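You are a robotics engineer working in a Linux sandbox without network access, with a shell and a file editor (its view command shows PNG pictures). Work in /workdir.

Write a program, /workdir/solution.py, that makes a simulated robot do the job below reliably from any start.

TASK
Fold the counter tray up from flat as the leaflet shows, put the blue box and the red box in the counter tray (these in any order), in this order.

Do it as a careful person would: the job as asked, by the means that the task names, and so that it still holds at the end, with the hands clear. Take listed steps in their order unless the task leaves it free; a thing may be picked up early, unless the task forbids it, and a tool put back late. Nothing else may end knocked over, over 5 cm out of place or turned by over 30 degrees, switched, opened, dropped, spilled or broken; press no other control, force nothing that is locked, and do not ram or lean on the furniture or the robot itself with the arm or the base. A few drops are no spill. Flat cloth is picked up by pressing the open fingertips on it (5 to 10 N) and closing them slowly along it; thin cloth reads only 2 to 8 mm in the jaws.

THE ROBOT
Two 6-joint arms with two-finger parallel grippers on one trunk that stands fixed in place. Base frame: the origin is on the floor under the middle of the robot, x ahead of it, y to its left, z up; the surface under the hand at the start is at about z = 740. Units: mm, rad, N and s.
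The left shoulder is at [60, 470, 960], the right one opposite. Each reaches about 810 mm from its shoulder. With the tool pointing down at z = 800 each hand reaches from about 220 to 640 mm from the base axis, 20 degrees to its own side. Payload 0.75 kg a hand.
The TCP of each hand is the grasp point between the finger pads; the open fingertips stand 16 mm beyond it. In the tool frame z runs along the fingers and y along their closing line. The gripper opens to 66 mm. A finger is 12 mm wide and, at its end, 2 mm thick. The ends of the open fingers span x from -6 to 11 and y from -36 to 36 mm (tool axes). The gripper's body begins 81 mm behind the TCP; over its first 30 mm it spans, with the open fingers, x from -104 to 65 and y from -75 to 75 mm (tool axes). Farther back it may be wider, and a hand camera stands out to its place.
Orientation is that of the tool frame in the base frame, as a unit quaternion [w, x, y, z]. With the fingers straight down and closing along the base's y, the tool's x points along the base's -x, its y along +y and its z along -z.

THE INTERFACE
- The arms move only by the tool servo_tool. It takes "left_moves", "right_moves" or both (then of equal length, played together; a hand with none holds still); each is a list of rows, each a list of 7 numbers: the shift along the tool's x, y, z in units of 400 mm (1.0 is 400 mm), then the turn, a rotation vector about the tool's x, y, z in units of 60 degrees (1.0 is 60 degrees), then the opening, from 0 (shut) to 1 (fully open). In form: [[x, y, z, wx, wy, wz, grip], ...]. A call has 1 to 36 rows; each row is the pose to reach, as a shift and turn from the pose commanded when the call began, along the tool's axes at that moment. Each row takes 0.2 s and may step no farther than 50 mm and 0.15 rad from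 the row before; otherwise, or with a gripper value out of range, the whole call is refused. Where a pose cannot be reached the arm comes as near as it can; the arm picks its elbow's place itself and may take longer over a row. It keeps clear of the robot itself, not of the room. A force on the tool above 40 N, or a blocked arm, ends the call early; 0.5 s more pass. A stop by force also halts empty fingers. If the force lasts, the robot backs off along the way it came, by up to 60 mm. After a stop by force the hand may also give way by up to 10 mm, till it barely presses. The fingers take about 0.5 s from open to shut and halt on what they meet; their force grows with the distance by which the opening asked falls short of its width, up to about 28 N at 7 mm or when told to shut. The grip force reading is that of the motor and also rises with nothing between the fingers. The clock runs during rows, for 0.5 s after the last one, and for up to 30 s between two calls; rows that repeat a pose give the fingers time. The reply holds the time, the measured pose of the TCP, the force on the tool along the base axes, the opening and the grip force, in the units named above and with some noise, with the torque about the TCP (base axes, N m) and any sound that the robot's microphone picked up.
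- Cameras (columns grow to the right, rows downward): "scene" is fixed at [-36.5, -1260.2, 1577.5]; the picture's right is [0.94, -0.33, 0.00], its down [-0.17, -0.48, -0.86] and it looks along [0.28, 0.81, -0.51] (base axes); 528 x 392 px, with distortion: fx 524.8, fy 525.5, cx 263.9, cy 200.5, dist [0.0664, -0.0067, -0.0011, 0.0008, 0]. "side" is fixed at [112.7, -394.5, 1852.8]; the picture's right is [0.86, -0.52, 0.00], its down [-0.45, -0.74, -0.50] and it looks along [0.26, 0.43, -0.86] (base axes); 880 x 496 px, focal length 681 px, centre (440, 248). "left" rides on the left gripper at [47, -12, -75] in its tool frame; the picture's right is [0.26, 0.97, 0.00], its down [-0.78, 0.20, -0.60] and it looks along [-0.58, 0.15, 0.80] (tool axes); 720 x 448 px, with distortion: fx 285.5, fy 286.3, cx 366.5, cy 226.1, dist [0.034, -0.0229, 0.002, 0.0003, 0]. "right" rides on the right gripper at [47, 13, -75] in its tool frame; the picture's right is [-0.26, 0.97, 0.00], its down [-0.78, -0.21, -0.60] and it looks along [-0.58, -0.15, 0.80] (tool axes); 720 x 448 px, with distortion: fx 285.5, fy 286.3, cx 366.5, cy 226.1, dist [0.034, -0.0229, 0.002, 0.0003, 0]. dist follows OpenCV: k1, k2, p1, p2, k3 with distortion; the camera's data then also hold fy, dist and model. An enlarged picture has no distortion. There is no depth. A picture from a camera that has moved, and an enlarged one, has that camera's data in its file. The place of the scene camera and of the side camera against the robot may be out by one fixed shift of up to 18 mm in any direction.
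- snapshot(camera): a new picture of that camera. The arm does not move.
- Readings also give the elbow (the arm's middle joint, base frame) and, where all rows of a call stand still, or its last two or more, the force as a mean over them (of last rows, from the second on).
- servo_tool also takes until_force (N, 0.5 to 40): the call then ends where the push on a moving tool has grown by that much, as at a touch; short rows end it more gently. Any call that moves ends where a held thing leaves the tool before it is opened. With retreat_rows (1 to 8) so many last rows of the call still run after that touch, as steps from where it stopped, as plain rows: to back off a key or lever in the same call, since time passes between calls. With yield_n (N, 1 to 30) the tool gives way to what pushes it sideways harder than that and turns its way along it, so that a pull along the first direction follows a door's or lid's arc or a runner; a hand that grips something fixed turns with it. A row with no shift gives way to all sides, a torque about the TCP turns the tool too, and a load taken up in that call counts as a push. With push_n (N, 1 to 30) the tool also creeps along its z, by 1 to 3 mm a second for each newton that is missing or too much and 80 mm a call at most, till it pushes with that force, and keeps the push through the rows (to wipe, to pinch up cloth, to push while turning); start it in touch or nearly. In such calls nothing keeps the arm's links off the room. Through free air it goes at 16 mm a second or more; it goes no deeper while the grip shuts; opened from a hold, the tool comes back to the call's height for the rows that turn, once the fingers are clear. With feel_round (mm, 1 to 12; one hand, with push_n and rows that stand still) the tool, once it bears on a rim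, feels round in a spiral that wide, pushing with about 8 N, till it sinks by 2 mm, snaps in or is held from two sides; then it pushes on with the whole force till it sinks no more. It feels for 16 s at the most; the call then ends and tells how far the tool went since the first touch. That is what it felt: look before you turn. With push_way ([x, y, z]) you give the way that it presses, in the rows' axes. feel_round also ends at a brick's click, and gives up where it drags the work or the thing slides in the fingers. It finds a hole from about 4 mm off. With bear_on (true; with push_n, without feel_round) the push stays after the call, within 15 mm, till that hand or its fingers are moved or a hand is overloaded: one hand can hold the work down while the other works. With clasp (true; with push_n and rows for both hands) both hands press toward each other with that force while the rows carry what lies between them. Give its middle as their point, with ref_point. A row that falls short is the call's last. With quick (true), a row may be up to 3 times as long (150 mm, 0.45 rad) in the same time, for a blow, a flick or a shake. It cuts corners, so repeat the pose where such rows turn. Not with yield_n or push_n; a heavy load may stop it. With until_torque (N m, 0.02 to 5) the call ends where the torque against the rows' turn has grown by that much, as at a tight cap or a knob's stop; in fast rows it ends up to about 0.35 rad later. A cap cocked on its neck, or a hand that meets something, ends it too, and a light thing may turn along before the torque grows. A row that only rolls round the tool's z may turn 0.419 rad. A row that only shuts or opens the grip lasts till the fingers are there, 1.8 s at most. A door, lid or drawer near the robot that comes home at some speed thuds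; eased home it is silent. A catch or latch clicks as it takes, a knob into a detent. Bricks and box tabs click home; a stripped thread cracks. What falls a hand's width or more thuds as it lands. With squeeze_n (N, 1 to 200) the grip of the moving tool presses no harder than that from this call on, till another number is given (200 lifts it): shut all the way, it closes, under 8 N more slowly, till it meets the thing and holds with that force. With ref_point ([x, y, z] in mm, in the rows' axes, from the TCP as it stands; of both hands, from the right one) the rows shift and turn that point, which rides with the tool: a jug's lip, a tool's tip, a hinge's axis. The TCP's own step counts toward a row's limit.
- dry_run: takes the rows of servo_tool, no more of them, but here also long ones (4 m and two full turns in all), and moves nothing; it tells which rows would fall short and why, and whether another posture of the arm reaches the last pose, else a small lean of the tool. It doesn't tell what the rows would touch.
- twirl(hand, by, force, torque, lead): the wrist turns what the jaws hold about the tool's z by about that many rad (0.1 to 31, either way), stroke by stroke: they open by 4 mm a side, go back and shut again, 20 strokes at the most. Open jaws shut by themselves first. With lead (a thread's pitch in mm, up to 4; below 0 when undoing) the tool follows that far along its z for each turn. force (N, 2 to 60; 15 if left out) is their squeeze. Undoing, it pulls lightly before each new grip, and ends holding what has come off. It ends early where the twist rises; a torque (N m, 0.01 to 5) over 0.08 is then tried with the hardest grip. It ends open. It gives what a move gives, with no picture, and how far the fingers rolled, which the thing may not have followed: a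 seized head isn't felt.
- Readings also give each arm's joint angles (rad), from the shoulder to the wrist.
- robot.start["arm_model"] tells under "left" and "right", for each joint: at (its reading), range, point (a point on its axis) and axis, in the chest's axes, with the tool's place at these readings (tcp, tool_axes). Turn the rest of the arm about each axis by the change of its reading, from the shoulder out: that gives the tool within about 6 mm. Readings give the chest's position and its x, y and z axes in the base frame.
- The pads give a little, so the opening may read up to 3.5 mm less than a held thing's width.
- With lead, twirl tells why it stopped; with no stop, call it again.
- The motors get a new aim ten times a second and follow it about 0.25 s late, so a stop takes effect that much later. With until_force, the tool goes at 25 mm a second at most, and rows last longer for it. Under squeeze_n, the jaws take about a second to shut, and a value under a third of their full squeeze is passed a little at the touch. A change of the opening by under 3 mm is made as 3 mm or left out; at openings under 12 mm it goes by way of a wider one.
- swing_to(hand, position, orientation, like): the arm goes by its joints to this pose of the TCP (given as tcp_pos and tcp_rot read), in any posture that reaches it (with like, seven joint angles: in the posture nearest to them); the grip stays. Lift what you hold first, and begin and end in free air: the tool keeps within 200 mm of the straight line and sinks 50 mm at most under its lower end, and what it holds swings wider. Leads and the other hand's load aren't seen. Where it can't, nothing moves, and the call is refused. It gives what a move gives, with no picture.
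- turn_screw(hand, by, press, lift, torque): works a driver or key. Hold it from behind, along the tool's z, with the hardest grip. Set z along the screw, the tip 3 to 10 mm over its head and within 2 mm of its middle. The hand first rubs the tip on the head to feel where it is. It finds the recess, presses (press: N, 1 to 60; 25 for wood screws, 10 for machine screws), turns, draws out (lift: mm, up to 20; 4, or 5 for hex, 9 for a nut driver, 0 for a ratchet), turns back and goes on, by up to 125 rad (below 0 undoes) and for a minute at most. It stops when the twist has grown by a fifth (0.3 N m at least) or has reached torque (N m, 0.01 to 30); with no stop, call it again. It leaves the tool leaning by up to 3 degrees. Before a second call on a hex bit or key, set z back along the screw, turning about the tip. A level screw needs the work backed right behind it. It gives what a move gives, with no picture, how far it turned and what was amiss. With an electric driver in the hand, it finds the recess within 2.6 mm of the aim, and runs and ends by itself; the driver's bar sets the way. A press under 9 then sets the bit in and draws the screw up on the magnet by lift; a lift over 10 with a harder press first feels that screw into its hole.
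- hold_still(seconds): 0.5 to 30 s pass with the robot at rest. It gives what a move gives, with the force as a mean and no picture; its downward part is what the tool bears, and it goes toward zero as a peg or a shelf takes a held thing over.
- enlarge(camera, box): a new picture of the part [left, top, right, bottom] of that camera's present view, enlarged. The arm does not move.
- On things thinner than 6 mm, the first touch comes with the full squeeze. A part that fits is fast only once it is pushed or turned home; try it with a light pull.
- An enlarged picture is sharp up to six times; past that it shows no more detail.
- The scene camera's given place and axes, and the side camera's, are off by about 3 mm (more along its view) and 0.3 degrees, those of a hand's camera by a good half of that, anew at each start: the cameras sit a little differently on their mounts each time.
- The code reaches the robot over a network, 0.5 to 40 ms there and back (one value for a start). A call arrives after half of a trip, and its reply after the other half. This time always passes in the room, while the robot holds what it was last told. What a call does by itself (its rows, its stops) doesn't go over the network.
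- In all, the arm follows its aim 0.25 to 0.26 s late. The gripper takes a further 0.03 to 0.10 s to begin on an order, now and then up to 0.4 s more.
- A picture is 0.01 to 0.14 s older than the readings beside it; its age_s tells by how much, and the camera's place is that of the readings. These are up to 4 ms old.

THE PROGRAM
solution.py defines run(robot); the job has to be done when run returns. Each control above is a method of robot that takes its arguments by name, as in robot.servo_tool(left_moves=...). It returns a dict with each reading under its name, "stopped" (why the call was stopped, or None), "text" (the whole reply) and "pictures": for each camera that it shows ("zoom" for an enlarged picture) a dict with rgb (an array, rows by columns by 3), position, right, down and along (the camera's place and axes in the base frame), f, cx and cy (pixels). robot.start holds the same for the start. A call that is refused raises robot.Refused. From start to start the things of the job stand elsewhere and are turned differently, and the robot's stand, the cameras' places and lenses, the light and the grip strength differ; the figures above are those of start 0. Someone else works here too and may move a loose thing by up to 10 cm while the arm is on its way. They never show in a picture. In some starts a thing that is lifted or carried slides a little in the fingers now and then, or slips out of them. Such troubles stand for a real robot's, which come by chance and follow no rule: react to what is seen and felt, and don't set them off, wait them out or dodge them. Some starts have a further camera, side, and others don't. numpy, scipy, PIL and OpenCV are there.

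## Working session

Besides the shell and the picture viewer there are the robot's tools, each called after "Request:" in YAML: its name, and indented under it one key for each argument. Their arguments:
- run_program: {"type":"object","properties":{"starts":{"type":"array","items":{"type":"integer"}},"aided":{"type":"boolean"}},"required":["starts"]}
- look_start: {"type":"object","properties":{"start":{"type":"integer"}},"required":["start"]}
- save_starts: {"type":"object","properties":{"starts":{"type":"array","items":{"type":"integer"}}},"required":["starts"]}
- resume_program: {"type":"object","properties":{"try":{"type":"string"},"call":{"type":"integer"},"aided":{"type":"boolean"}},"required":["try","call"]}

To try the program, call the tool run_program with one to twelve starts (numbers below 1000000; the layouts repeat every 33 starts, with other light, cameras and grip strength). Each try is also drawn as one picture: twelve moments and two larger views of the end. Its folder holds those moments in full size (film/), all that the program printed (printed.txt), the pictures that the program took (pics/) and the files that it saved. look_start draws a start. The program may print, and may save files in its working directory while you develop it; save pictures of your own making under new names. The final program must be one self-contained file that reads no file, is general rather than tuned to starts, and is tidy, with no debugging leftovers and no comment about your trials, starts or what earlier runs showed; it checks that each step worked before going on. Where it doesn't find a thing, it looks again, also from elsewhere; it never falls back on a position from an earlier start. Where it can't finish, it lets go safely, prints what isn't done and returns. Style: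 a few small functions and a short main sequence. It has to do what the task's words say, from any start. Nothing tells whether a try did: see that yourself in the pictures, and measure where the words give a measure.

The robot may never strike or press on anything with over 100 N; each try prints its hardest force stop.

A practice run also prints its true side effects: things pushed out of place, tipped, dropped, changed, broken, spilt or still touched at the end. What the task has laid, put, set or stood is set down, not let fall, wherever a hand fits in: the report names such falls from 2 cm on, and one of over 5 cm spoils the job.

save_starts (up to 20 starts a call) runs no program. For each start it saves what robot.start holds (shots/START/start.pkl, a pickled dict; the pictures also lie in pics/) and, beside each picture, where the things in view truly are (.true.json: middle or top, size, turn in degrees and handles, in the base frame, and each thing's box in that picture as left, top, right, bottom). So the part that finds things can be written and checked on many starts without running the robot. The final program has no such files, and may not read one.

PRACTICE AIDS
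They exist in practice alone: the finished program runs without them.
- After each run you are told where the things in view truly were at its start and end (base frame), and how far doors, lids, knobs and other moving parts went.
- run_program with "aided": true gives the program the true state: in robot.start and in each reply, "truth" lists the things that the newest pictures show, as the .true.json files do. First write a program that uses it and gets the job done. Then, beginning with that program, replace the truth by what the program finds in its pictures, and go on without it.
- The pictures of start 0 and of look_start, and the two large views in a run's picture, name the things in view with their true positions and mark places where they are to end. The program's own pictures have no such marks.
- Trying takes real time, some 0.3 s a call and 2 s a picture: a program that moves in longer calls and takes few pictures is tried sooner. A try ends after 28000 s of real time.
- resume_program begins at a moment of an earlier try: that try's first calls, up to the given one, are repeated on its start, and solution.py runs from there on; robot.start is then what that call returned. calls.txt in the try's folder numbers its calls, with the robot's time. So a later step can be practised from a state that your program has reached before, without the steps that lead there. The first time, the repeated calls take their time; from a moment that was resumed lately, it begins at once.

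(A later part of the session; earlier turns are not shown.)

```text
truly, at the end (base frame, mm): counter tray middle [375.0, 16.0, 741.0], turned -89.0 degrees; blue box middle [375.0, 50.0, 764.0], turned 1.0 degrees; counter tray inside top [379.0, 16.0, 743.0], turned -89.0 degrees; red box middle [376.0, -20.0, 764.0], turned 0.0 degrees; counter tray right wall top middle [376.0, -72.0, 799.0], turned to 91.0 degrees (shut 90.0, open 0.0); counter tray left wall top middle [374.0, 104.0, 799.0], turned to 90.3 degrees (shut 90.0, open 0.0); counter tray right outer wall middle [376.0, -75.0, 771.0], turned to 89.5 degrees (shut 90.0, open 0.0); counter tray right inner wall middle [376.0, -68.0, 771.0], turned to 88.3 degrees (shut 90.0, open 0.0); counter tray left outer wall middle [374.0, 107.0, 771.0], turned to 89.5 degrees (shut 90.0, open 0.0); counter tray left inner wall middle [374.0, 100.0, 771.0], turned to 89.0 degrees (shut 90.0, open 0.0); counter tray right front ear middle [341.0, -72.0, 769.0], turned to 89.6 degrees (shut 90.0, open 0.0); counter tray right back ear middle [411.0, -71.0, 769.0], turned to 89.6 degrees (shut 90.0, open 0.0); counter tray left back ear middle [409.0, 104.0, 769.0], turned to 89.6 degrees (shut 90.0, open 0.0); counter tray left front ear middle [339.0, 103.0, 769.0], turned to 89.6 degrees (shut 90.0, open 0.0); counter tray front wall middle [311.0, 15.0, 771.0], turned to 90.3 degrees (shut 90.0, open 0.0); counter tray back wall middle [439.0, 17.0, 771.0], turned to 90.7 degrees (shut 90.0, open 0.0)
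truly, parts that move: counter tray left wall top turns from 90 (shut) to 0 (open) degrees: 0 at the start, 0 to 98.4 on the way, 90.3 at the end; counter tray left outer wall turns from 90 (shut) to 0 (open) degrees: 0 at the start, 0 to 90.4 on the way, 89.5 at the end; counter tray left back ear turns from 90 (shut) to 0 (open) degrees: 0 at the start, -25.4 to 172 on the way, 89.6 at the end; counter tray left inner wall turns from 90 (shut) to 0 (open) degrees: 0 at the start, 0 to 110.6 on the way, 89 at the end; counter tray right inner wall turns from 90 (shut) to 0 (open) degrees: 0 at the start, 0 to 109.3 on the way, 88.3 at the end; counter tray right wall top turns from 90 (shut) to 0 (open) degrees: 0 at the start, 0 to 99 on the way, 91 at the end; counter tray right outer wall turns from 90 (shut) to 0 (open) degrees: 0 at the start, 0 to 90.4 on the way, 89.5 at the end; counter tray left front ear turns from 90 (shut) to 0 (open) degrees: 0 at the start, -27.9 to 172 on the way, 89.6 at the end
the red box has slipped out of the fingers
The tray is folded and both boxes are in it.

start 23106: the program ran to its end; ended at 625 s after 314 calls; force stops 1, the hardest at 40 N; side effects: none; picture: runs/068_start23106/film.png
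truly, at the start (base frame, mm): counter tray middle [449.0, 15.0, 741.0], turned -72.0 degrees; blue box middle [433.0, 398.0, 761.0], turned -167.0 degrees; counter tray inside top [452.0, 16.0, 743.0], turned -72.0 degrees; red box middle [557.0, -317.0, 761.0], turned -23.0 degrees; long anchor bolt middle [401.0, -570.0, 798.0], turned -90.0 degrees; long anchor bolt middle [457.0, -570.0, 798.0], turned -90.0 degrees; long anchor bolt middle [513.0, -570.0, 798.0], turned -90.0 degrees; long anchor bolt middle [569.0, -570.0, 798.0], turned -90.0 degrees; drilled bolt holder middle [485.0, -540.0, 757.0], turned -90.0 degrees; long slit sleeve middle [401.0, -510.0, 786.0], turned -80.0 degrees; long slit sleeve middle [457.0, -510.0, 786.0], turned -115.0 degrees; long slit sleeve middle [513.0, -510.0, 786.0], turned -55.0 degrees; long slit sleeve middle [569.0, -510.0, 786.0], turned -90.0 degrees; counter tray left inner wall middle [393.0, 191.0, 741.0], turned to 0.0 degrees (shut 90.0, open 0.0); counter tray left front ear middle [326.0, 98.0, 741.0], turned to 0.0 degrees (shut 90.0, open 0.0); counter tray left wall top middle [402.0, 160.0, 741.0], turned to 0.0 degrees (shut 90.0, open 0.0)
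truly, at the end (base frame, mm): counter tray middle [400.0, 8.0, 741.0], turned -86.0 degrees; blue box middle [398.0, 47.0, 764.0], turned -176.0 degrees; counter tray inside top [404.0, 8.0, 743.0], turned -86.0 degrees; red box middle [404.0, -29.0, 764.0], turned 3.0 degrees; counter tray left wall top middle [394.0, 95.0, 799.0], turned to 91.1 degrees (shut 90.0, open 0.0); counter tray right wall top middle [406.0, -80.0, 799.0], turned to 90.6 degrees (shut 90.0, open 0.0); counter tray left outer wall middle [394.0, 99.0, 771.0], turned to 89.5 degrees (shut 90.0, open 0.0); counter tray right outer wall middle [406.0, -83.0, 771.0], turned to 89.5 degrees (shut 90.0, open 0.0); counter tray left inner wall middle [395.0, 91.0, 771.0], turned to 88.2 degrees (shut 90.0, open 0.0); counter tray left back ear middle [429.0, 98.0, 769.0], turned to 89.6 degrees (shut 90.0, open 0.0); counter tray right inner wall middle [406.0, -76.0, 771.0], turned to 88.7 degrees (shut 90.0, open 0.0); counter tray right front ear middle [370.0, -82.0, 769.0], turned to 89.6 degrees (shut 90.0, open 0.0); counter tray left front ear middle [359.0, 93.0, 769.0], turned to 89.6 degrees (shut 90.0, open 0.0); counter tray right back ear middle [441.0, -77.0, 769.0], turned to 89.6 degrees (shut 90.0, open 0.0); counter tray back wall middle [464.0, 12.0, 771.0], turned to 90.6 degrees (shut 90.0, open 0.0); counter tray front wall middle [336.0, 4.0, 771.0], turned to 89.7 degrees (shut 90.0, open 0.0)
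truly, parts that move: counter tray left inner wall turns from 90 (shut) to 0 (open) degrees: 0 at the start, 0 to 109.6 on the way, 88.2 at the end; counter tray left front ear turns from 90 (shut) to 0 (open) degrees: 0 at the start, -35 to 172 on the way, 89.6 at the end; counter tray left wall top turns from 90 (shut) to 0 (open) degrees: 0 at the start, 0 to 98.9 on the way, 91.1 at the end; counter tray right front ear turns from 90 (shut) to 0 (open) degrees: 0 at the start, -35 to 172 on the way, 89.6 at the end; counter tray left outer wall turns from 90 (shut) to 0 (open) degrees: 0 at the start, -0.1 to 90.4 on the way, 89.5 at the end; counter tray right inner wall turns from 90 (shut) to 0 (open) degrees: 0 at the start, 0 to 109.6 on the way, 88.7 at the end; counter tray left back ear turns from 90 (shut) to 0 (open) degrees: 0 at the start, -19.2 to 172 on the way, 89.6 at the end; counter tray right wall top turns from 90 (shut) to 0 (open) degrees: 0 at the start, 0 to 98.7 on the way, 90.6 at the end
stopped in row 12 (left hand): the force on the tool passed its limit at 40 N (the readings are from after the stop); the commanded pose is now the measured one
The tray is folded and both boxes are in it.

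start 26408: the program ran to its end; ended at 680 s after 316 calls; force stops 0; side effects: none; picture: runs/068_start26408/film.png
truly, at the start (base frame, mm): counter tray middle [462.0, 147.0, 741.0], turned 83.0 degrees; blue box middle [542.0, 441.0, 761.0], turned 130.0 degrees; counter tray inside top [458.0, 147.0, 743.0], turned 83.0 degrees; red box middle [352.0, -191.0, 761.0], turned -32.0 degrees; counter tray right back ear middle [386.0, 273.0, 741.0], turned to 0.0 degrees (shut 90.0, open 0.0); counter tray left back ear middle [356.0, 43.0, 741.0], turned to 0.0 degrees (shut 90.0, open 0.0); counter tray right wall top middle [481.0, 298.0, 741.0], turned to 0.0 degrees (shut 90.0, open 0.0); counter tray right inner wall middle [485.0, 329.0, 741.0], turned to 0.0 degrees (shut 90.0, open 0.0); counter tray right outer wall middle [477.0, 266.0, 741.0], turned to 0.0 degrees (shut 90.0, open 0.0); counter tray back wall middle [370.0, 158.0, 741.0], turned to 0.0 degrees (shut 90.0, open 0.0); counter tray left inner wall middle [439.0, -36.0, 741.0], turned to 0.0 degrees (shut 90.0, open 0.0); counter tray left wall top middle [443.0, -4.0, 741.0], turned to 0.0 degrees (shut 90.0, open 0.0); counter tray left outer wall middle [447.0, 28.0, 741.0], turned to 0.0 degrees (shut 90.0, open 0.0); counter tray right front ear middle [568.0, 250.0, 741.0], turned to 0.0 degrees (shut 90.0, open 0.0); counter tray front wall middle [554.0, 135.0, 741.0], turned to 0.0 degrees (shut 90.0, open 0.0); counter tray left front ear middle [538.0, 20.0, 741.0], turned to 0.0 degrees (shut 90.0, open 0.0)
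truly, at the end (base frame, mm): counter tray middle [374.0, 3.0, 741.0], turned 91.0 degrees; blue box middle [542.0, 441.0, 761.0], turned 130.0 degrees; counter tray inside top [370.0, 3.0, 743.0], turned 91.0 degrees; red box middle [540.0, -248.0, 761.0], turned 25.0 degrees; counter tray right inner wall middle [370.0, 156.0, 777.0], turned to 2.3 degrees (shut 90.0, open 0.0); counter tray left front ear middle [443.0, -111.0, 769.0], turned to -0.7 degrees (shut 90.0, open 0.0); counter tray right front ear middle [410.0, 95.0, 772.0], turned to 82.1 degrees (shut 90.0, open 0.0); counter tray left back ear middle [305.0, -114.0, 769.0], turned to -11.6 degrees (shut 90.0, open 0.0); counter tray right back ear middle [334.0, 93.0, 771.0], turned to 83.3 degrees (shut 90.0, open 0.0); counter tray left inner wall middle [378.0, -181.0, 742.0], turned to 0.3 degrees (shut 90.0, open 0.0); counter tray left wall top middle [377.0, -149.0, 742.0], turned to 0.1 degrees (shut 90.0, open 0.0); counter tray right wall top middle [370.0, 152.0, 745.0], turned to 81.9 degrees (shut 90.0, open 0.0); counter tray left outer wall middle [376.0, -117.0, 742.0], turned to 0.0 degrees (shut 90.0, open 0.0); counter tray right outer wall middle [371.0, 123.0, 742.0], turned to 0.0 degrees (shut 90.0, open 0.0); counter tray front wall middle [441.0, 5.0, 771.0], turned to 84.3 degrees (shut 90.0, open 0.0); counter tray back wall middle [308.0, 1.0, 771.0], turned to 86.4 degrees (shut 90.0, open 0.0)
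truly, parts that move: counter tray right back ear turns from 90 (shut) to 0 (open) degrees: 0 at the start, -26.3 to 172 on the way, 83.3 at the end; counter tray left back ear turns from 90 (shut) to 0 (open) degrees: 0 at the start, -26.3 to 0 on the way, -11.6 at the end; counter tray right wall top turns from 90 (shut) to 0 (open) degrees: 0 at the start, 0 to 139.9 on the way, 81.9 at the end; counter tray right inner wall turns from 90 (shut) to 0 (open) degrees: 0 at the start, -0.1 to 13.3 on the way, 2.3 at the end; counter tray right outer wall turns from 90 (shut) to 0 (open) degrees: 0 at the start, 0 to 12.4 on the way, 0 at the end; counter tray back wall turns from 90 (shut) to 0 (open) degrees: 0 at the start, 0 to 145.7 on the way, 86.4 at the end; counter tray left inner wall turns from 90 (shut) to 0 (open) degrees: 0 at the start, 0 to 1.3 on the way, 0.3 at the end; counter tray left wall top turns from 90 (shut) to 0 (open) degrees: 0 at the start, 0 to 1.3 on the way, 0.1 at the end
the tabs didn't click home
the tabs didn't click home
the tabs didn't click home
the tabs didn't click home
Not done: fold the left end, fold the right end, put in the blue box, put in the red box, see both boxes in the tray

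start 29709: the program ran to its end; ended at 599 s after 296 calls; force stops 0; side effects: none; picture: runs/068_start29709/film.png
truly, at the start (base frame, mm): counter tray middle [406.0, 126.0, 741.0], turned -119.0 degrees; blue box middle [345.0, 405.0, 761.0], turned 150.0 degrees; counter tray inside top [410.0, 124.0, 743.0], turned -119.0 degrees; red box middle [391.0, -178.0, 761.0], turned -147.0 degrees; counter tray left front ear middle [381.0, 272.0, 741.0], turned to 0.0 degrees (shut 90.0, open 0.0); counter tray left inner wall middle [495.0, 288.0, 741.0], turned to 0.0 degrees (shut 90.0, open 0.0); counter tray left wall top middle [479.0, 260.0, 741.0], turned to 0.0 degrees (shut 90.0, open 0.0); counter tray left outer wall middle [464.0, 232.0, 741.0], turned to 0.0 degrees (shut 90.0, open 0.0); counter tray right inner wall middle [318.0, -35.0, 741.0], turned to 0.0 degrees (shut 90.0, open 0.0); counter tray right wall top middle [333.0, -7.0, 741.0], turned to 0.0 degrees (shut 90.0, open 0.0); counter tray right outer wall middle [349.0, 21.0, 741.0], turned to 0.0 degrees (shut 90.0, open 0.0); counter tray front wall middle [325.0, 171.0, 741.0], turned to 0.0 degrees (shut 90.0, open 0.0); counter tray right front ear middle [270.0, 69.0, 741.0], turned to 0.0 degrees (shut 90.0, open 0.0); counter tray right back ear middle [431.0, -19.0, 741.0], turned to 0.0 degrees (shut 90.0, open 0.0); counter tray left back ear middle [542.0, 184.0, 741.0], turned to 0.0 degrees (shut 90.0, open 0.0); counter tray back wall middle [488.0, 82.0, 741.0], turned to 0.0 degrees (shut 90.0, open 0.0)
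truly, at the end (base frame, mm): counter tray middle [382.0, 21.0, 741.0], turned -94.0 degrees; blue box middle [386.0, 58.0, 764.0], turned 175.0 degrees; counter tray inside top [386.0, 20.0, 743.0], turned -94.0 degrees; red box middle [381.0, -15.0, 764.0], turned 175.0 degrees; counter tray left wall top middle [389.0, 108.0, 799.0], turned to 90.3 degrees (shut 90.0, open 0.0); counter tray right wall top middle [376.0, -67.0, 799.0], turned to 91.5 degrees (shut 90.0, open 0.0); counter tray left outer wall middle [389.0, 112.0, 771.0], turned to 89.5 degrees (shut 90.0, open 0.0); counter tray right outer wall middle [375.0, -70.0, 771.0], turned to 89.5 degrees (shut 90.0, open 0.0); counter tray left inner wall middle [389.0, 104.0, 771.0], turned to 89.0 degrees (shut 90.0, open 0.0); counter tray left front ear middle [354.0, 111.0, 769.0], turned to 89.6 degrees (shut 90.0, open 0.0); counter tray right inner wall middle [376.0, -63.0, 771.0], turned to 87.8 degrees (shut 90.0, open 0.0); counter tray right back ear middle [411.0, -69.0, 769.0], turned to 89.6 degrees (shut 90.0, open 0.0); counter tray left back ear middle [424.0, 105.0, 769.0], turned to 89.6 degrees (shut 90.0, open 0.0); counter tray right front ear middle [340.0, -64.0, 769.0], turned to 89.6 degrees (shut 90.0, open 0.0); counter tray front wall middle [318.0, 26.0, 771.0], turned to 89.6 degrees (shut 90.0, open 0.0); counter tray back wall middle [446.0, 16.0, 771.0], turned to 90.5 degrees (shut 90.0, open 0.0)
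truly, parts that move: counter tray left front ear turns from 90 (shut) to 0 (open) degrees: 0 at the start, -21.1 to 172 on the way, 89.6 at the end; counter tray left inner wall turns from 90 (shut) to 0 (open) degrees: 0 at the start, 0 to 110.9 on the way, 89 at the end; counter tray left wall top turns from 90 (shut) to 0 (open) degrees: 0 at the start, 0 to 99.2 on the way, 90.3 at the end; counter tray left outer wall turns from 90 (shut) to 0 (open) degrees: 0 at the start, 0 to 90.5 on the way, 89.5 at the end; counter tray right inner wall turns from 90 (shut) to 0 (open) degrees: 0 at the start, 0 to 109.7 on the way, 87.8 at the end; counter tray right wall top turns from 90 (shut) to 0 (open) degrees: 0 at the start, 0 to 98.7 on the way, 91.5 at the end; counter tray right outer wall turns from 90 (shut) to 0 (open) degrees: 0 at the start, 0 to 90.4 on the way, 89.5 at the end; counter tray front wall turns from 90 (shut) to 0 (open) degrees: 0 at the start, 0 to 143.8 on the way, 89.6 at the end
The tray is folded and both boxes are in it.

start 33012: the program ran to its end; ended at 612 s after 305 calls; force stops 0; side effects: none; picture: runs/068_start33012/film.png
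truly, at the start (base frame, mm): counter tray middle [418.0, 82.0, 741.0], turned -136.0 degrees; blue box middle [425.0, 295.0, 761.0], turned -10.0 degrees; counter tray inside top [420.0, 79.0, 743.0], turned -136.0 degrees; red box middle [369.0, -266.0, 761.0], turned -115.0 degrees; counter tray right back ear middle [397.0, -64.0, 741.0], turned to 0.0 degrees (shut 90.0, open 0.0); counter tray right wall top middle [307.0, -23.0, 741.0], turned to 0.0 degrees (shut 90.0, open 0.0); counter tray right inner wall middle [284.0, -45.0, 741.0], turned to 0.0 degrees (shut 90.0, open 0.0); counter tray right outer wall middle [331.0, 0.0, 741.0], turned to 0.0 degrees (shut 90.0, open 0.0); counter tray left front ear middle [438.0, 229.0, 741.0], turned to 0.0 degrees (shut 90.0, open 0.0); counter tray left inner wall middle [551.0, 209.0, 741.0], turned to 0.0 degrees (shut 90.0, open 0.0); counter tray left wall top middle [528.0, 187.0, 741.0], turned to 0.0 degrees (shut 90.0, open 0.0); counter tray right front ear middle [270.0, 69.0, 741.0], turned to 0.0 degrees (shut 90.0, open 0.0); counter tray left outer wall middle [505.0, 165.0, 741.0], turned to 0.0 degrees (shut 90.0, open 0.0); counter tray back wall middle [482.0, 15.0, 741.0], turned to 0.0 degrees (shut 90.0, open 0.0); counter tray front wall middle [353.0, 150.0, 741.0], turned to 0.0 degrees (shut 90.0, open 0.0); counter tray left back ear middle [565.0, 96.0, 741.0], turned to 0.0 degrees (shut 90.0, open 0.0)
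truly, at the end (base frame, mm): counter tray middle [398.0, 22.0, 741.0], turned -94.0 degrees; blue box middle [400.0, 58.0, 764.0], turned -4.0 degrees; counter tray inside top [402.0, 22.0, 743.0], turned -94.0 degrees; red box middle [370.0, -439.0, 761.0], turned -173.0 degrees; long slit sleeve middle [351.0, -510.0, 786.0], turned -80.0 degrees; long slit sleeve middle [407.0, -510.0, 786.0], turned -115.0 degrees; long anchor bolt middle [351.0, -570.0, 798.0], turned -90.0 degrees; long slit sleeve middle [463.0, -510.0, 786.0], turned -55.0 degrees; long anchor bolt middle [407.0, -570.0, 798.0], turned -90.0 degrees; drilled bolt holder middle [435.0, -540.0, 757.0], turned -90.0 degrees; long anchor bolt middle [463.0, -570.0, 798.0], turned -90.0 degrees; long slit sleeve middle [519.0, -510.0, 786.0], turned -90.0 degrees; long anchor bolt middle [519.0, -570.0, 798.0], turned -90.0 degrees; counter tray left wall top middle [404.0, 110.0, 799.0], turned to 91.4 degrees (shut 90.0, open 0.0); counter tray left front ear middle [369.0, 112.0, 769.0], turned to 89.6 degrees (shut 90.0, open 0.0); counter tray left outer wall middle [405.0, 113.0, 771.0], turned to 89.5 degrees (shut 90.0, open 0.0)
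truly, parts that move: counter tray right back ear turns from 90 (shut) to 0 (open) degrees: 0 at the start, -13.6 to 172 on the way, 89.6 at the end; counter tray right wall top turns from 90 (shut) to 0 (open) degrees: 0 at the start, 0 to 98.4 on the way, 90.6 at the end; counter tray right inner wall turns from 90 (shut) to 0 (open) degrees: 0 at the start, 0 to 109.3 on the way, 88.7 at the end; counter tray right outer wall turns from 90 (shut) to 0 (open) degrees: 0 at the start, 0 to 90.4 on the way, 89.5 at the end; counter tray left front ear turns from 90 (shut) to 0 (open) degrees: 0 at the start, -24.9 to 172 on the way, 89.6 at the end; counter tray left inner wall turns from 90 (shut) to 0 (open) degrees: 0 at the start, 0 to 109.2 on the way, 87.8 at the end; counter tray left wall top turns from 90 (shut) to 0 (open) degrees: 0 at the start, 0 to 98.8 on the way, 91.4 at the end; counter tray right front ear turns from 90 (shut) to 0 (open) degrees: 0 at the start, -24.9 to 172 on the way, 89.6 at the end
right hand out of reach, approached as far as the arm can: row 4 (row 4: the arm can't take that pose from this posture; short by 3.0 mm and 0.0 rad)
right hand out of reach, approached as far as the arm can: row 5 (row 5: the arm can't take that pose from this posture; short by 5.0 mm and 0.017 rad)
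right hand out of reach, approached as far as the arm can: row 3 (row 3: the arm can't take that pose from this posture; short by 3.0 mm and 0.0 rad)
right hand out of reach, approached as far as the arm can: row 4 (row 4: the arm can't take that pose from this posture; short by 3.0 mm and 0.0 rad)
Not done: put in the red box, see both boxes in the tray

start 36313: the program ran to its end; ended at 600 s after 302 calls; force stops 0; side effects: none; picture: runs/068_start36313/film.png
truly, at the start (base frame, mm): counter tray middle [451.0, 4.0, 741.0], turned -77.0 degrees; blue box middle [277.0, 391.0, 761.0], turned -19.0 degrees; counter tray inside top [455.0, 5.0, 743.0], turned -77.0 degrees; red box middle [354.0, -208.0, 761.0], turned 110.0 degrees; counter tray left inner wall middle [411.0, 184.0, 741.0], turned to 0.0 degrees (shut 90.0, open 0.0); counter tray left wall top middle [418.0, 153.0, 741.0], turned to 0.0 degrees (shut 90.0, open 0.0); counter tray left outer wall middle [425.0, 121.0, 741.0], turned to 0.0 degrees (shut 90.0, open 0.0); counter tray left front ear middle [336.0, 97.0, 741.0], turned to 0.0 degrees (shut 90.0, open 0.0); counter tray left back ear middle [516.0, 137.0, 741.0], turned to 0.0 degrees (shut 90.0, open 0.0); counter tray front wall middle [360.0, -16.0, 741.0], turned to 0.0 degrees (shut 90.0, open 0.0); counter tray right front ear middle [387.0, -129.0, 741.0], turned to 0.0 degrees (shut 90.0, open 0.0); counter tray back wall middle [542.0, 24.0, 741.0], turned to 0.0 degrees (shut 90.0, open 0.0); counter tray right outer wall middle [478.0, -113.0, 741.0], turned to 0.0 degrees (shut 90.0, open 0.0); counter tray right wall top middle [485.0, -145.0, 741.0], turned to 0.0 degrees (shut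 90.0, open 0.0); counter tray right inner wall middle [492.0, -176.0, 741.0], turned to 0.0 degrees (shut 90.0, open 0.0); counter tray right back ear middle [566.0, -89.0, 741.0], turned to 0.0 degrees (shut 90.0, open 0.0)
truly, at the end (base frame, mm): counter tray middle [404.0, 10.0, 741.0], turned -89.0 degrees; blue box middle [405.0, 46.0, 764.0], turned 1.0 degrees; counter tray inside top [408.0, 10.0, 743.0], turned -89.0 degrees; red box middle [404.0, -27.0, 764.0], turned 1.0 degrees; counter tray right wall top middle [406.0, -78.0, 799.0], turned to 90.7 degrees (shut 90.0, open 0.0); counter tray left wall top middle [402.0, 97.0, 799.0], turned to 90.7 degrees (shut 90.0, open 0.0); counter tray right outer wall middle [406.0, -81.0, 771.0], turned to 89.5 degrees (shut 90.0, open 0.0); counter tray left outer wall middle [402.0, 101.0, 771.0], turned to 89.5 degrees (shut 90.0, open 0.0); counter tray right inner wall middle [406.0, -74.0, 771.0], turned to 88.6 degrees (shut 90.0, open 0.0); counter tray left inner wall middle [402.0, 94.0, 771.0], turned to 88.6 degrees (shut 90.0, open 0.0); counter tray right front ear middle [371.0, -79.0, 769.0], turned to 89.6 degrees (shut 90.0, open 0.0); counter tray left back ear middle [437.0, 98.0, 769.0], turned to 89.6 degrees (shut 90.0, open 0.0); counter tray right back ear middle [441.0, -77.0, 769.0], turned to 89.6 degrees (shut 90.0, open 0.0); counter tray left front ear middle [366.0, 96.0, 769.0], turned to 89.6 degrees (shut 90.0, open 0.0); counter tray front wall middle [340.0, 8.0, 771.0], turned to 89.6 degrees (shut 90.0, open 0.0); counter tray back wall middle [468.0, 11.0, 771.0], turned to 90.7 degrees (shut 90.0, open 0.0)
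truly, parts that move: counter tray left inner wall turns from 90 (shut) to 0 (open) degrees: 0 at the start, 0 to 109.4 on the way, 88.6 at the end; counter tray left wall top turns from 90 (shut) to 0 (open) degrees: 0 at the start, 0 to 99.2 on the way, 90.7 at the end; counter tray left outer wall turns from 90 (shut) to 0 (open) degrees: 0 at the start, 0 to 90.5 on the way, 89.5 at the end; counter tray left front ear turns from 90 (shut) to 0 (open) degrees: 0 at the start, -28 to 172 on the way, 89.6 at the end; counter tray left back ear turns from 90 (shut) to 0 (open) degrees: 0 at the start, -18.2 to 172 on the way, 89.6 at the end; counter tray front wall turns from 90 (shut) to 0 (open) degrees: 0 at the start, 0 to 146.9 on the way, 89.6 at the end; counter tray right front ear turns from 90 (shut) to 0 (open) degrees: 0 at the start, -28 to 172 on the way, 89.6 at the end; counter tray back wall turns from 90 (shut) to 0 (open) degrees: 0 at the start, 0 to 142.7 on the way, 90.7 at the end
the red box has slipped out of the fingers
The tray is folded and both boxes are in it.

start 39614: the program ran to its end; ended at 569 s after 277 calls; force stops 0; side effects: none; picture: runs/068_start39614/film.png
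truly, at the start (base frame, mm): counter tray middle [480.0, 129.0, 741.0], turned -97.0 degrees; blue box middle [433.0, 442.0, 761.0], turned -161.0 degrees; counter tray inside top [484.0, 129.0, 743.0], turned -97.0 degrees; red box middle [540.0, -268.0, 761.0], turned 170.0 degrees; counter tray left front ear middle [402.0, 255.0, 741.0], turned to 0.0 degrees (shut 90.0, open 0.0); counter tray right front ear middle [375.0, 25.0, 741.0], turned to 0.0 degrees (shut 90.0, open 0.0); counter tray left inner wall middle [501.0, 312.0, 741.0], turned to 0.0 degrees (shut 90.0, open 0.0); counter tray left wall top middle [498.0, 280.0, 741.0], turned to 0.0 degrees (shut 90.0, open 0.0); counter tray right inner wall middle [458.0, -54.0, 741.0], turned to 0.0 degrees (shut 90.0, open 0.0); counter tray right wall top middle [462.0, -22.0, 741.0], turned to 0.0 degrees (shut 90.0, open 0.0); counter tray left outer wall middle [494.0, 248.0, 741.0], turned to 0.0 degrees (shut 90.0, open 0.0); counter tray right outer wall middle [466.0, 10.0, 741.0], turned to 0.0 degrees (shut 90.0, open 0.0); counter tray front wall middle [387.0, 140.0, 741.0], turned to 0.0 degrees (shut 90.0, open 0.0); counter tray left back ear middle [584.0, 234.0, 741.0], turned to 0.0 degrees (shut 90.0, open 0.0); counter tray right back ear middle [557.0, 3.0, 741.0], turned to 0.0 degrees (shut 90.0, open 0.0); counter tray back wall middle [572.0, 118.0, 741.0], turned to -0.0 degrees (shut 90.0, open 0.0)
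truly, at the end (base frame, mm): counter tray middle [390.0, -3.0, 741.0], turned -89.0 degrees; blue box middle [394.0, 34.0, 764.0], turned -180.0 degrees; counter tray inside top [394.0, -3.0, 743.0], turned -89.0 degrees; red box middle [390.0, -40.0, 764.0], turned -179.0 degrees; counter tray left wall top middle [389.0, 85.0, 799.0], turned to 91.0 degrees (shut 90.0, open 0.0); counter tray right wall top middle [391.0, -90.0, 799.0], turned to 90.3 degrees (shut 90.0, open 0.0); counter tray left outer wall middle [389.0, 88.0, 771.0], turned to 89.5 degrees (shut 90.0, open 0.0); counter tray right outer wall middle [391.0, -94.0, 771.0], turned to 89.5 degrees (shut 90.0, open 0.0); counter tray left inner wall middle [389.0, 81.0, 771.0], turned to 88.3 degrees (shut 90.0, open 0.0); counter tray right inner wall middle [390.0, -87.0, 771.0], turned to 89.0 degrees (shut 90.0, open 0.0); counter tray left back ear middle [424.0, 85.0, 769.0], turned to 89.6 degrees (shut 90.0, open 0.0); counter tray right front ear middle [355.0, -91.0, 769.0], turned to 89.6 degrees (shut 90.0, open 0.0); counter tray left front ear middle [353.0, 84.0, 769.0], turned to 89.6 degrees (shut 90.0, open 0.0); counter tray right back ear middle [426.0, -90.0, 769.0], turned to 89.6 degrees (shut 90.0, open 0.0); counter tray back wall middle [453.0, -2.0, 771.0], turned to 90.6 degrees (shut 90.0, open 0.0); counter tray front wall middle [326.0, -3.0, 771.0], turned to 89.8 degrees (shut 90.0, open 0.0)
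truly, parts that move: counter tray left front ear turns from 90 (shut) to 0 (open) degrees: 0 at the start, -27.9 to 172 on the way, 89.6 at the end; counter tray right front ear turns from 90 (shut) to 0 (open) degrees: 0 at the start, -27.9 to 172 on the way, 89.6 at the end; counter tray left inner wall turns from 90 (shut) to 0 (open) degrees: 0 at the start, 0 to 109.8 on the way, 88.3 at the end; counter tray left wall top turns from 90 (shut) to 0 (open) degrees: 0 at the start, 0 to 98.9 on the way, 91 at the end; counter tray right inner wall turns from 90 (shut) to 0 (open) degrees: 0 at the start, 0 to 108.6 on the way, 89 at the end; counter tray right wall top turns from 90 (shut) to 0 (open) degrees: 0 at the start, 0 to 99.2 on the way, 90.3 at the end; counter tray left outer wall turns from 90 (shut) to 0 (open) degrees: 0 at the start, 0 to 90.5 on the way, 89.5 at the end; counter tray right outer wall turns from 90 (shut) to 0 (open) degrees: 0 at the start, 0 to 90.5 on the way, 89.5 at the end
The tray is folded and both boxes are in it.

start 42915: the program ran to its end; ended at 626 s after 314 calls; force stops 0; side effects: none; picture: runs/068_start42915/film.png
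truly, at the start (base frame, mm): counter tray middle [395.0, 1.0, 741.0], turned 25.0 degrees; blue box middle [288.0, 273.0, 761.0], turned -26.0 degrees; counter tray inside top [394.0, 4.0, 743.0], turned 25.0 degrees; red box middle [391.0, -230.0, 761.0], turned 1.0 degrees; counter tray left front ear middle [330.0, -132.0, 741.0], turned to 0.0 degrees (shut 90.0, open 0.0); counter tray front wall middle [435.0, -84.0, 741.0], turned to 0.0 degrees (shut 90.0, open 0.0); counter tray left outer wall middle [287.0, -51.0, 741.0], turned to 0.0 degrees (shut 90.0, open 0.0); counter tray left wall top middle [258.0, -65.0, 741.0], turned to 0.0 degrees (shut 90.0, open 0.0); counter tray left inner wall middle [229.0, -78.0, 741.0], turned to 0.0 degrees (shut 90.0, open 0.0); counter tray right front ear middle [539.0, -33.0, 741.0], turned to 0.0 degrees (shut 90.0, open 0.0); counter tray back wall middle [356.0, 85.0, 741.0], turned to 0.0 degrees (shut 90.0, open 0.0); counter tray left back ear middle [251.0, 34.0, 741.0], turned to 0.0 degrees (shut 90.0, open 0.0); counter tray right back ear middle [461.0, 133.0, 741.0], turned to 0.0 degrees (shut 90.0, open 0.0); counter tray right outer wall middle [504.0, 52.0, 741.0], turned to 0.0 degrees (shut 90.0, open 0.0); counter tray right wall top middle [533.0, 66.0, 741.0], turned to 0.0 degrees (shut 90.0, open 0.0); long slit sleeve middle [357.0, -510.0, 786.0], turned -115.0 degrees
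truly, at the end (base frame, mm): counter tray middle [400.0, 12.0, 741.0], turned 90.0 degrees; blue box middle [399.0, 47.0, 764.0], turned 0.0 degrees; counter tray inside top [396.0, 12.0, 743.0], turned 90.0 degrees; red box middle [399.0, -25.0, 764.0], turned -1.0 degrees; counter tray left wall top middle [399.0, -76.0, 799.0], turned to 91.7 degrees (shut 90.0, open 0.0); counter tray right wall top middle [400.0, 99.0, 799.0], turned to 90.5 degrees (shut 90.0, open 0.0); counter tray left outer wall middle [399.0, -79.0, 771.0], turned to 89.5 degrees (shut 90.0, open 0.0); counter tray right outer wall middle [400.0, 103.0, 771.0], turned to 89.5 degrees (shut 90.0, open 0.0); counter tray left inner wall middle [399.0, -72.0, 771.0], turned to 87.6 degrees (shut 90.0, open 0.0); counter tray right inner wall middle [400.0, 95.0, 771.0], turned to 88.8 degrees (shut 90.0, open 0.0); counter tray left back ear middle [364.0, -76.0, 769.0], turned to 89.6 degrees (shut 90.0, open 0.0); counter tray left front ear middle [434.0, -76.0, 769.0], turned to 89.6 degrees (shut 90.0, open 0.0); counter tray right front ear middle [435.0, 99.0, 769.0], turned to 89.6 degrees (shut 90.0, open 0.0); counter tray right back ear middle [364.0, 99.0, 769.0], turned to 89.6 degrees (shut 90.0, open 0.0); counter tray front wall middle [463.0, 11.0, 771.0], turned to 90.6 degrees (shut 90.0, open 0.0); counter tray back wall middle [336.0, 12.0, 771.0], turned to 89.8 degrees (shut 90.0, open 0.0)
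truly, parts that move: counter tray left front ear turns from 90 (shut) to 0 (open) degrees: 0 at the start, -18.7 to 172 on the way, 89.6 at the end; counter tray front wall turns from 90 (shut) to 0 (open) degrees: 0 at the start, 0 to 142.9 on the way, 90.6 at the end; counter tray left outer wall turns from 90 (shut) to 0 (open) degrees: 0 at the start, 0 to 90.4 on the way, 89.5 at the end; counter tray left wall top turns from 90 (shut) to 0 (open) degrees: 0 at the start, 0 to 99.1 on the way, 91.7 at the end; counter tray left inner wall turns from 90 (shut) to 0 (open) degrees: 0 at the start, 0 to 109.5 on the way, 87.6 at the end; counter tray right front ear turns from 90 (shut) to 0 (open) degrees: 0 at the start, -18.7 to 172 on the way, 89.6 at the end; counter tray back wall turns from 90 (shut) to 0 (open) degrees: 0 at the start, 0 to 146.9 on the way, 89.8 at the end; counter tray left back ear turns from 90 (shut) to 0 (open) degrees: 0 at the start, -27.9 to 172 on the way, 89.6 at the end
The tray is folded and both boxes are in it.

start 46217: the program ran to its end; ended at 588 s after 290 calls; force stops 0; side effects: none; picture: runs/068_start46217/film.png
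truly, at the start (base frame, mm): counter tray middle [329.0, 141.0, 741.0], turned 83.0 degrees; blue box middle [258.0, 401.0, 761.0], turned 125.0 degrees; counter tray inside top [325.0, 141.0, 743.0], turned 83.0 degrees; red box middle [280.0, -125.0, 761.0], turned 102.0 degrees; counter tray left wall top middle [310.0, -11.0, 741.0], turned to 0.0 degrees (shut 90.0, open 0.0); counter tray left outer wall middle [314.0, 21.0, 741.0], turned to 0.0 degrees (shut 90.0, open 0.0); counter tray left inner wall middle [306.0, -42.0, 741.0], turned to 0.0 degrees (shut 90.0, open 0.0); counter tray left back ear middle [223.0, 37.0, 741.0], turned to 0.0 degrees (shut 90.0, open 0.0); counter tray left front ear middle [405.0, 14.0, 741.0], turned to 0.0 degrees (shut 90.0, open 0.0); counter tray back wall middle [236.0, 152.0, 741.0], turned to 0.0 degrees (shut 90.0, open 0.0); counter tray front wall middle [421.0, 129.0, 741.0], turned to 0.0 degrees (shut 90.0, open 0.0); counter tray right inner wall middle [352.0, 323.0, 741.0], turned to 0.0 degrees (shut 90.0, open 0.0); counter tray right wall top middle [348.0, 292.0, 741.0], turned to 0.0 degrees (shut 90.0, open 0.0); counter tray right outer wall middle [344.0, 260.0, 741.0], turned to 0.0 degrees (shut 90.0, open 0.0); counter tray right back ear middle [252.0, 267.0, 741.0], turned to 0.0 degrees (shut 90.0, open 0.0); counter tray right front ear middle [434.0, 244.0, 741.0], turned to 0.0 degrees (shut 90.0, open 0.0)
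truly, at the end (base frame, mm): counter tray middle [385.0, 21.0, 741.0], turned 89.0 degrees; blue box middle [387.0, 57.0, 764.0], turned 179.0 degrees; red box middle [384.0, -14.0, 764.0], turned -1.0 degrees; counter tray left wall top middle [384.0, -66.0, 799.0], turned to 91.5 degrees (shut 90.0, open 0.0); counter tray right wall top middle [386.0, 109.0, 799.0], turned to 89.8 degrees (shut 90.0, open 0.0); counter tray left outer wall middle [383.0, -70.0, 771.0], turned to 89.5 degrees (shut 90.0, open 0.0); counter tray right outer wall middle [386.0, 112.0, 771.0], turned to 89.5 degrees (shut 90.0, open 0.0); counter tray left inner wall middle [384.0, -63.0, 771.0], turned to 87.8 degrees (shut 90.0, open 0.0); counter tray right inner wall middle [386.0, 105.0, 771.0], turned to 89.4 degrees (shut 90.0, open 0.0); counter tray left front ear middle [419.0, -67.0, 769.0], turned to 89.6 degrees (shut 90.0, open 0.0); counter tray left back ear middle [348.0, -66.0, 769.0], turned to 89.6 degrees (shut 90.0, open 0.0); counter tray right back ear middle [350.0, 109.0, 769.0], turned to 89.6 degrees (shut 90.0, open 0.0); counter tray right front ear middle [421.0, 108.0, 769.0], turned to 89.6 degrees (shut 90.0, open 0.0); counter tray front wall middle [448.0, 20.0, 771.0], turned to 90.7 degrees (shut 90.0, open 0.0); counter tray back wall middle [321.0, 22.0, 771.0], turned to 89.9 degrees (shut 90.0, open 0.0); counter tray leaflet middle [641.0, -45.0, 873.0], turned -97.0 degrees
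truly, parts that move: counter tray left wall top turns from 90 (shut) to 0 (open) degrees: 0 at the start, 0 to 99.3 on the way, 91.5 at the end; counter tray left outer wall turns from 90 (shut) to 0 (open) degrees: 0 at the start, 0 to 90.4 on the way, 89.5 at the end; counter tray left inner wall turns from 90 (shut) to 0 (open) degrees: 0 at the start, 0 to 109.6 on the way, 87.8 at the end; counter tray left back ear turns from 90 (shut) to 0 (open) degrees: 0 at the start, -31.9 to 172 on the way, 89.6 at the end; counter tray left front ear turns from 90 (shut) to 0 (open) degrees: 0 at the start, -17.2 to 172 on the way, 89.6 at the end; counter tray back wall turns from 90 (shut) to 0 (open) degrees: 0 at the start, 0 to 147.7 on the way, 89.9 at the end; counter tray front wall turns from 90 (shut) to 0 (open) degrees: 0 at the start, 0 to 142.4 on the way, 90.7 at the end; counter tray right inner wall turns from 90 (shut) to 0 (open) degrees: 0 at the start, 0 to 109.3 on the way, 89.4 at the end
The tray is folded and both boxes are in it.
```

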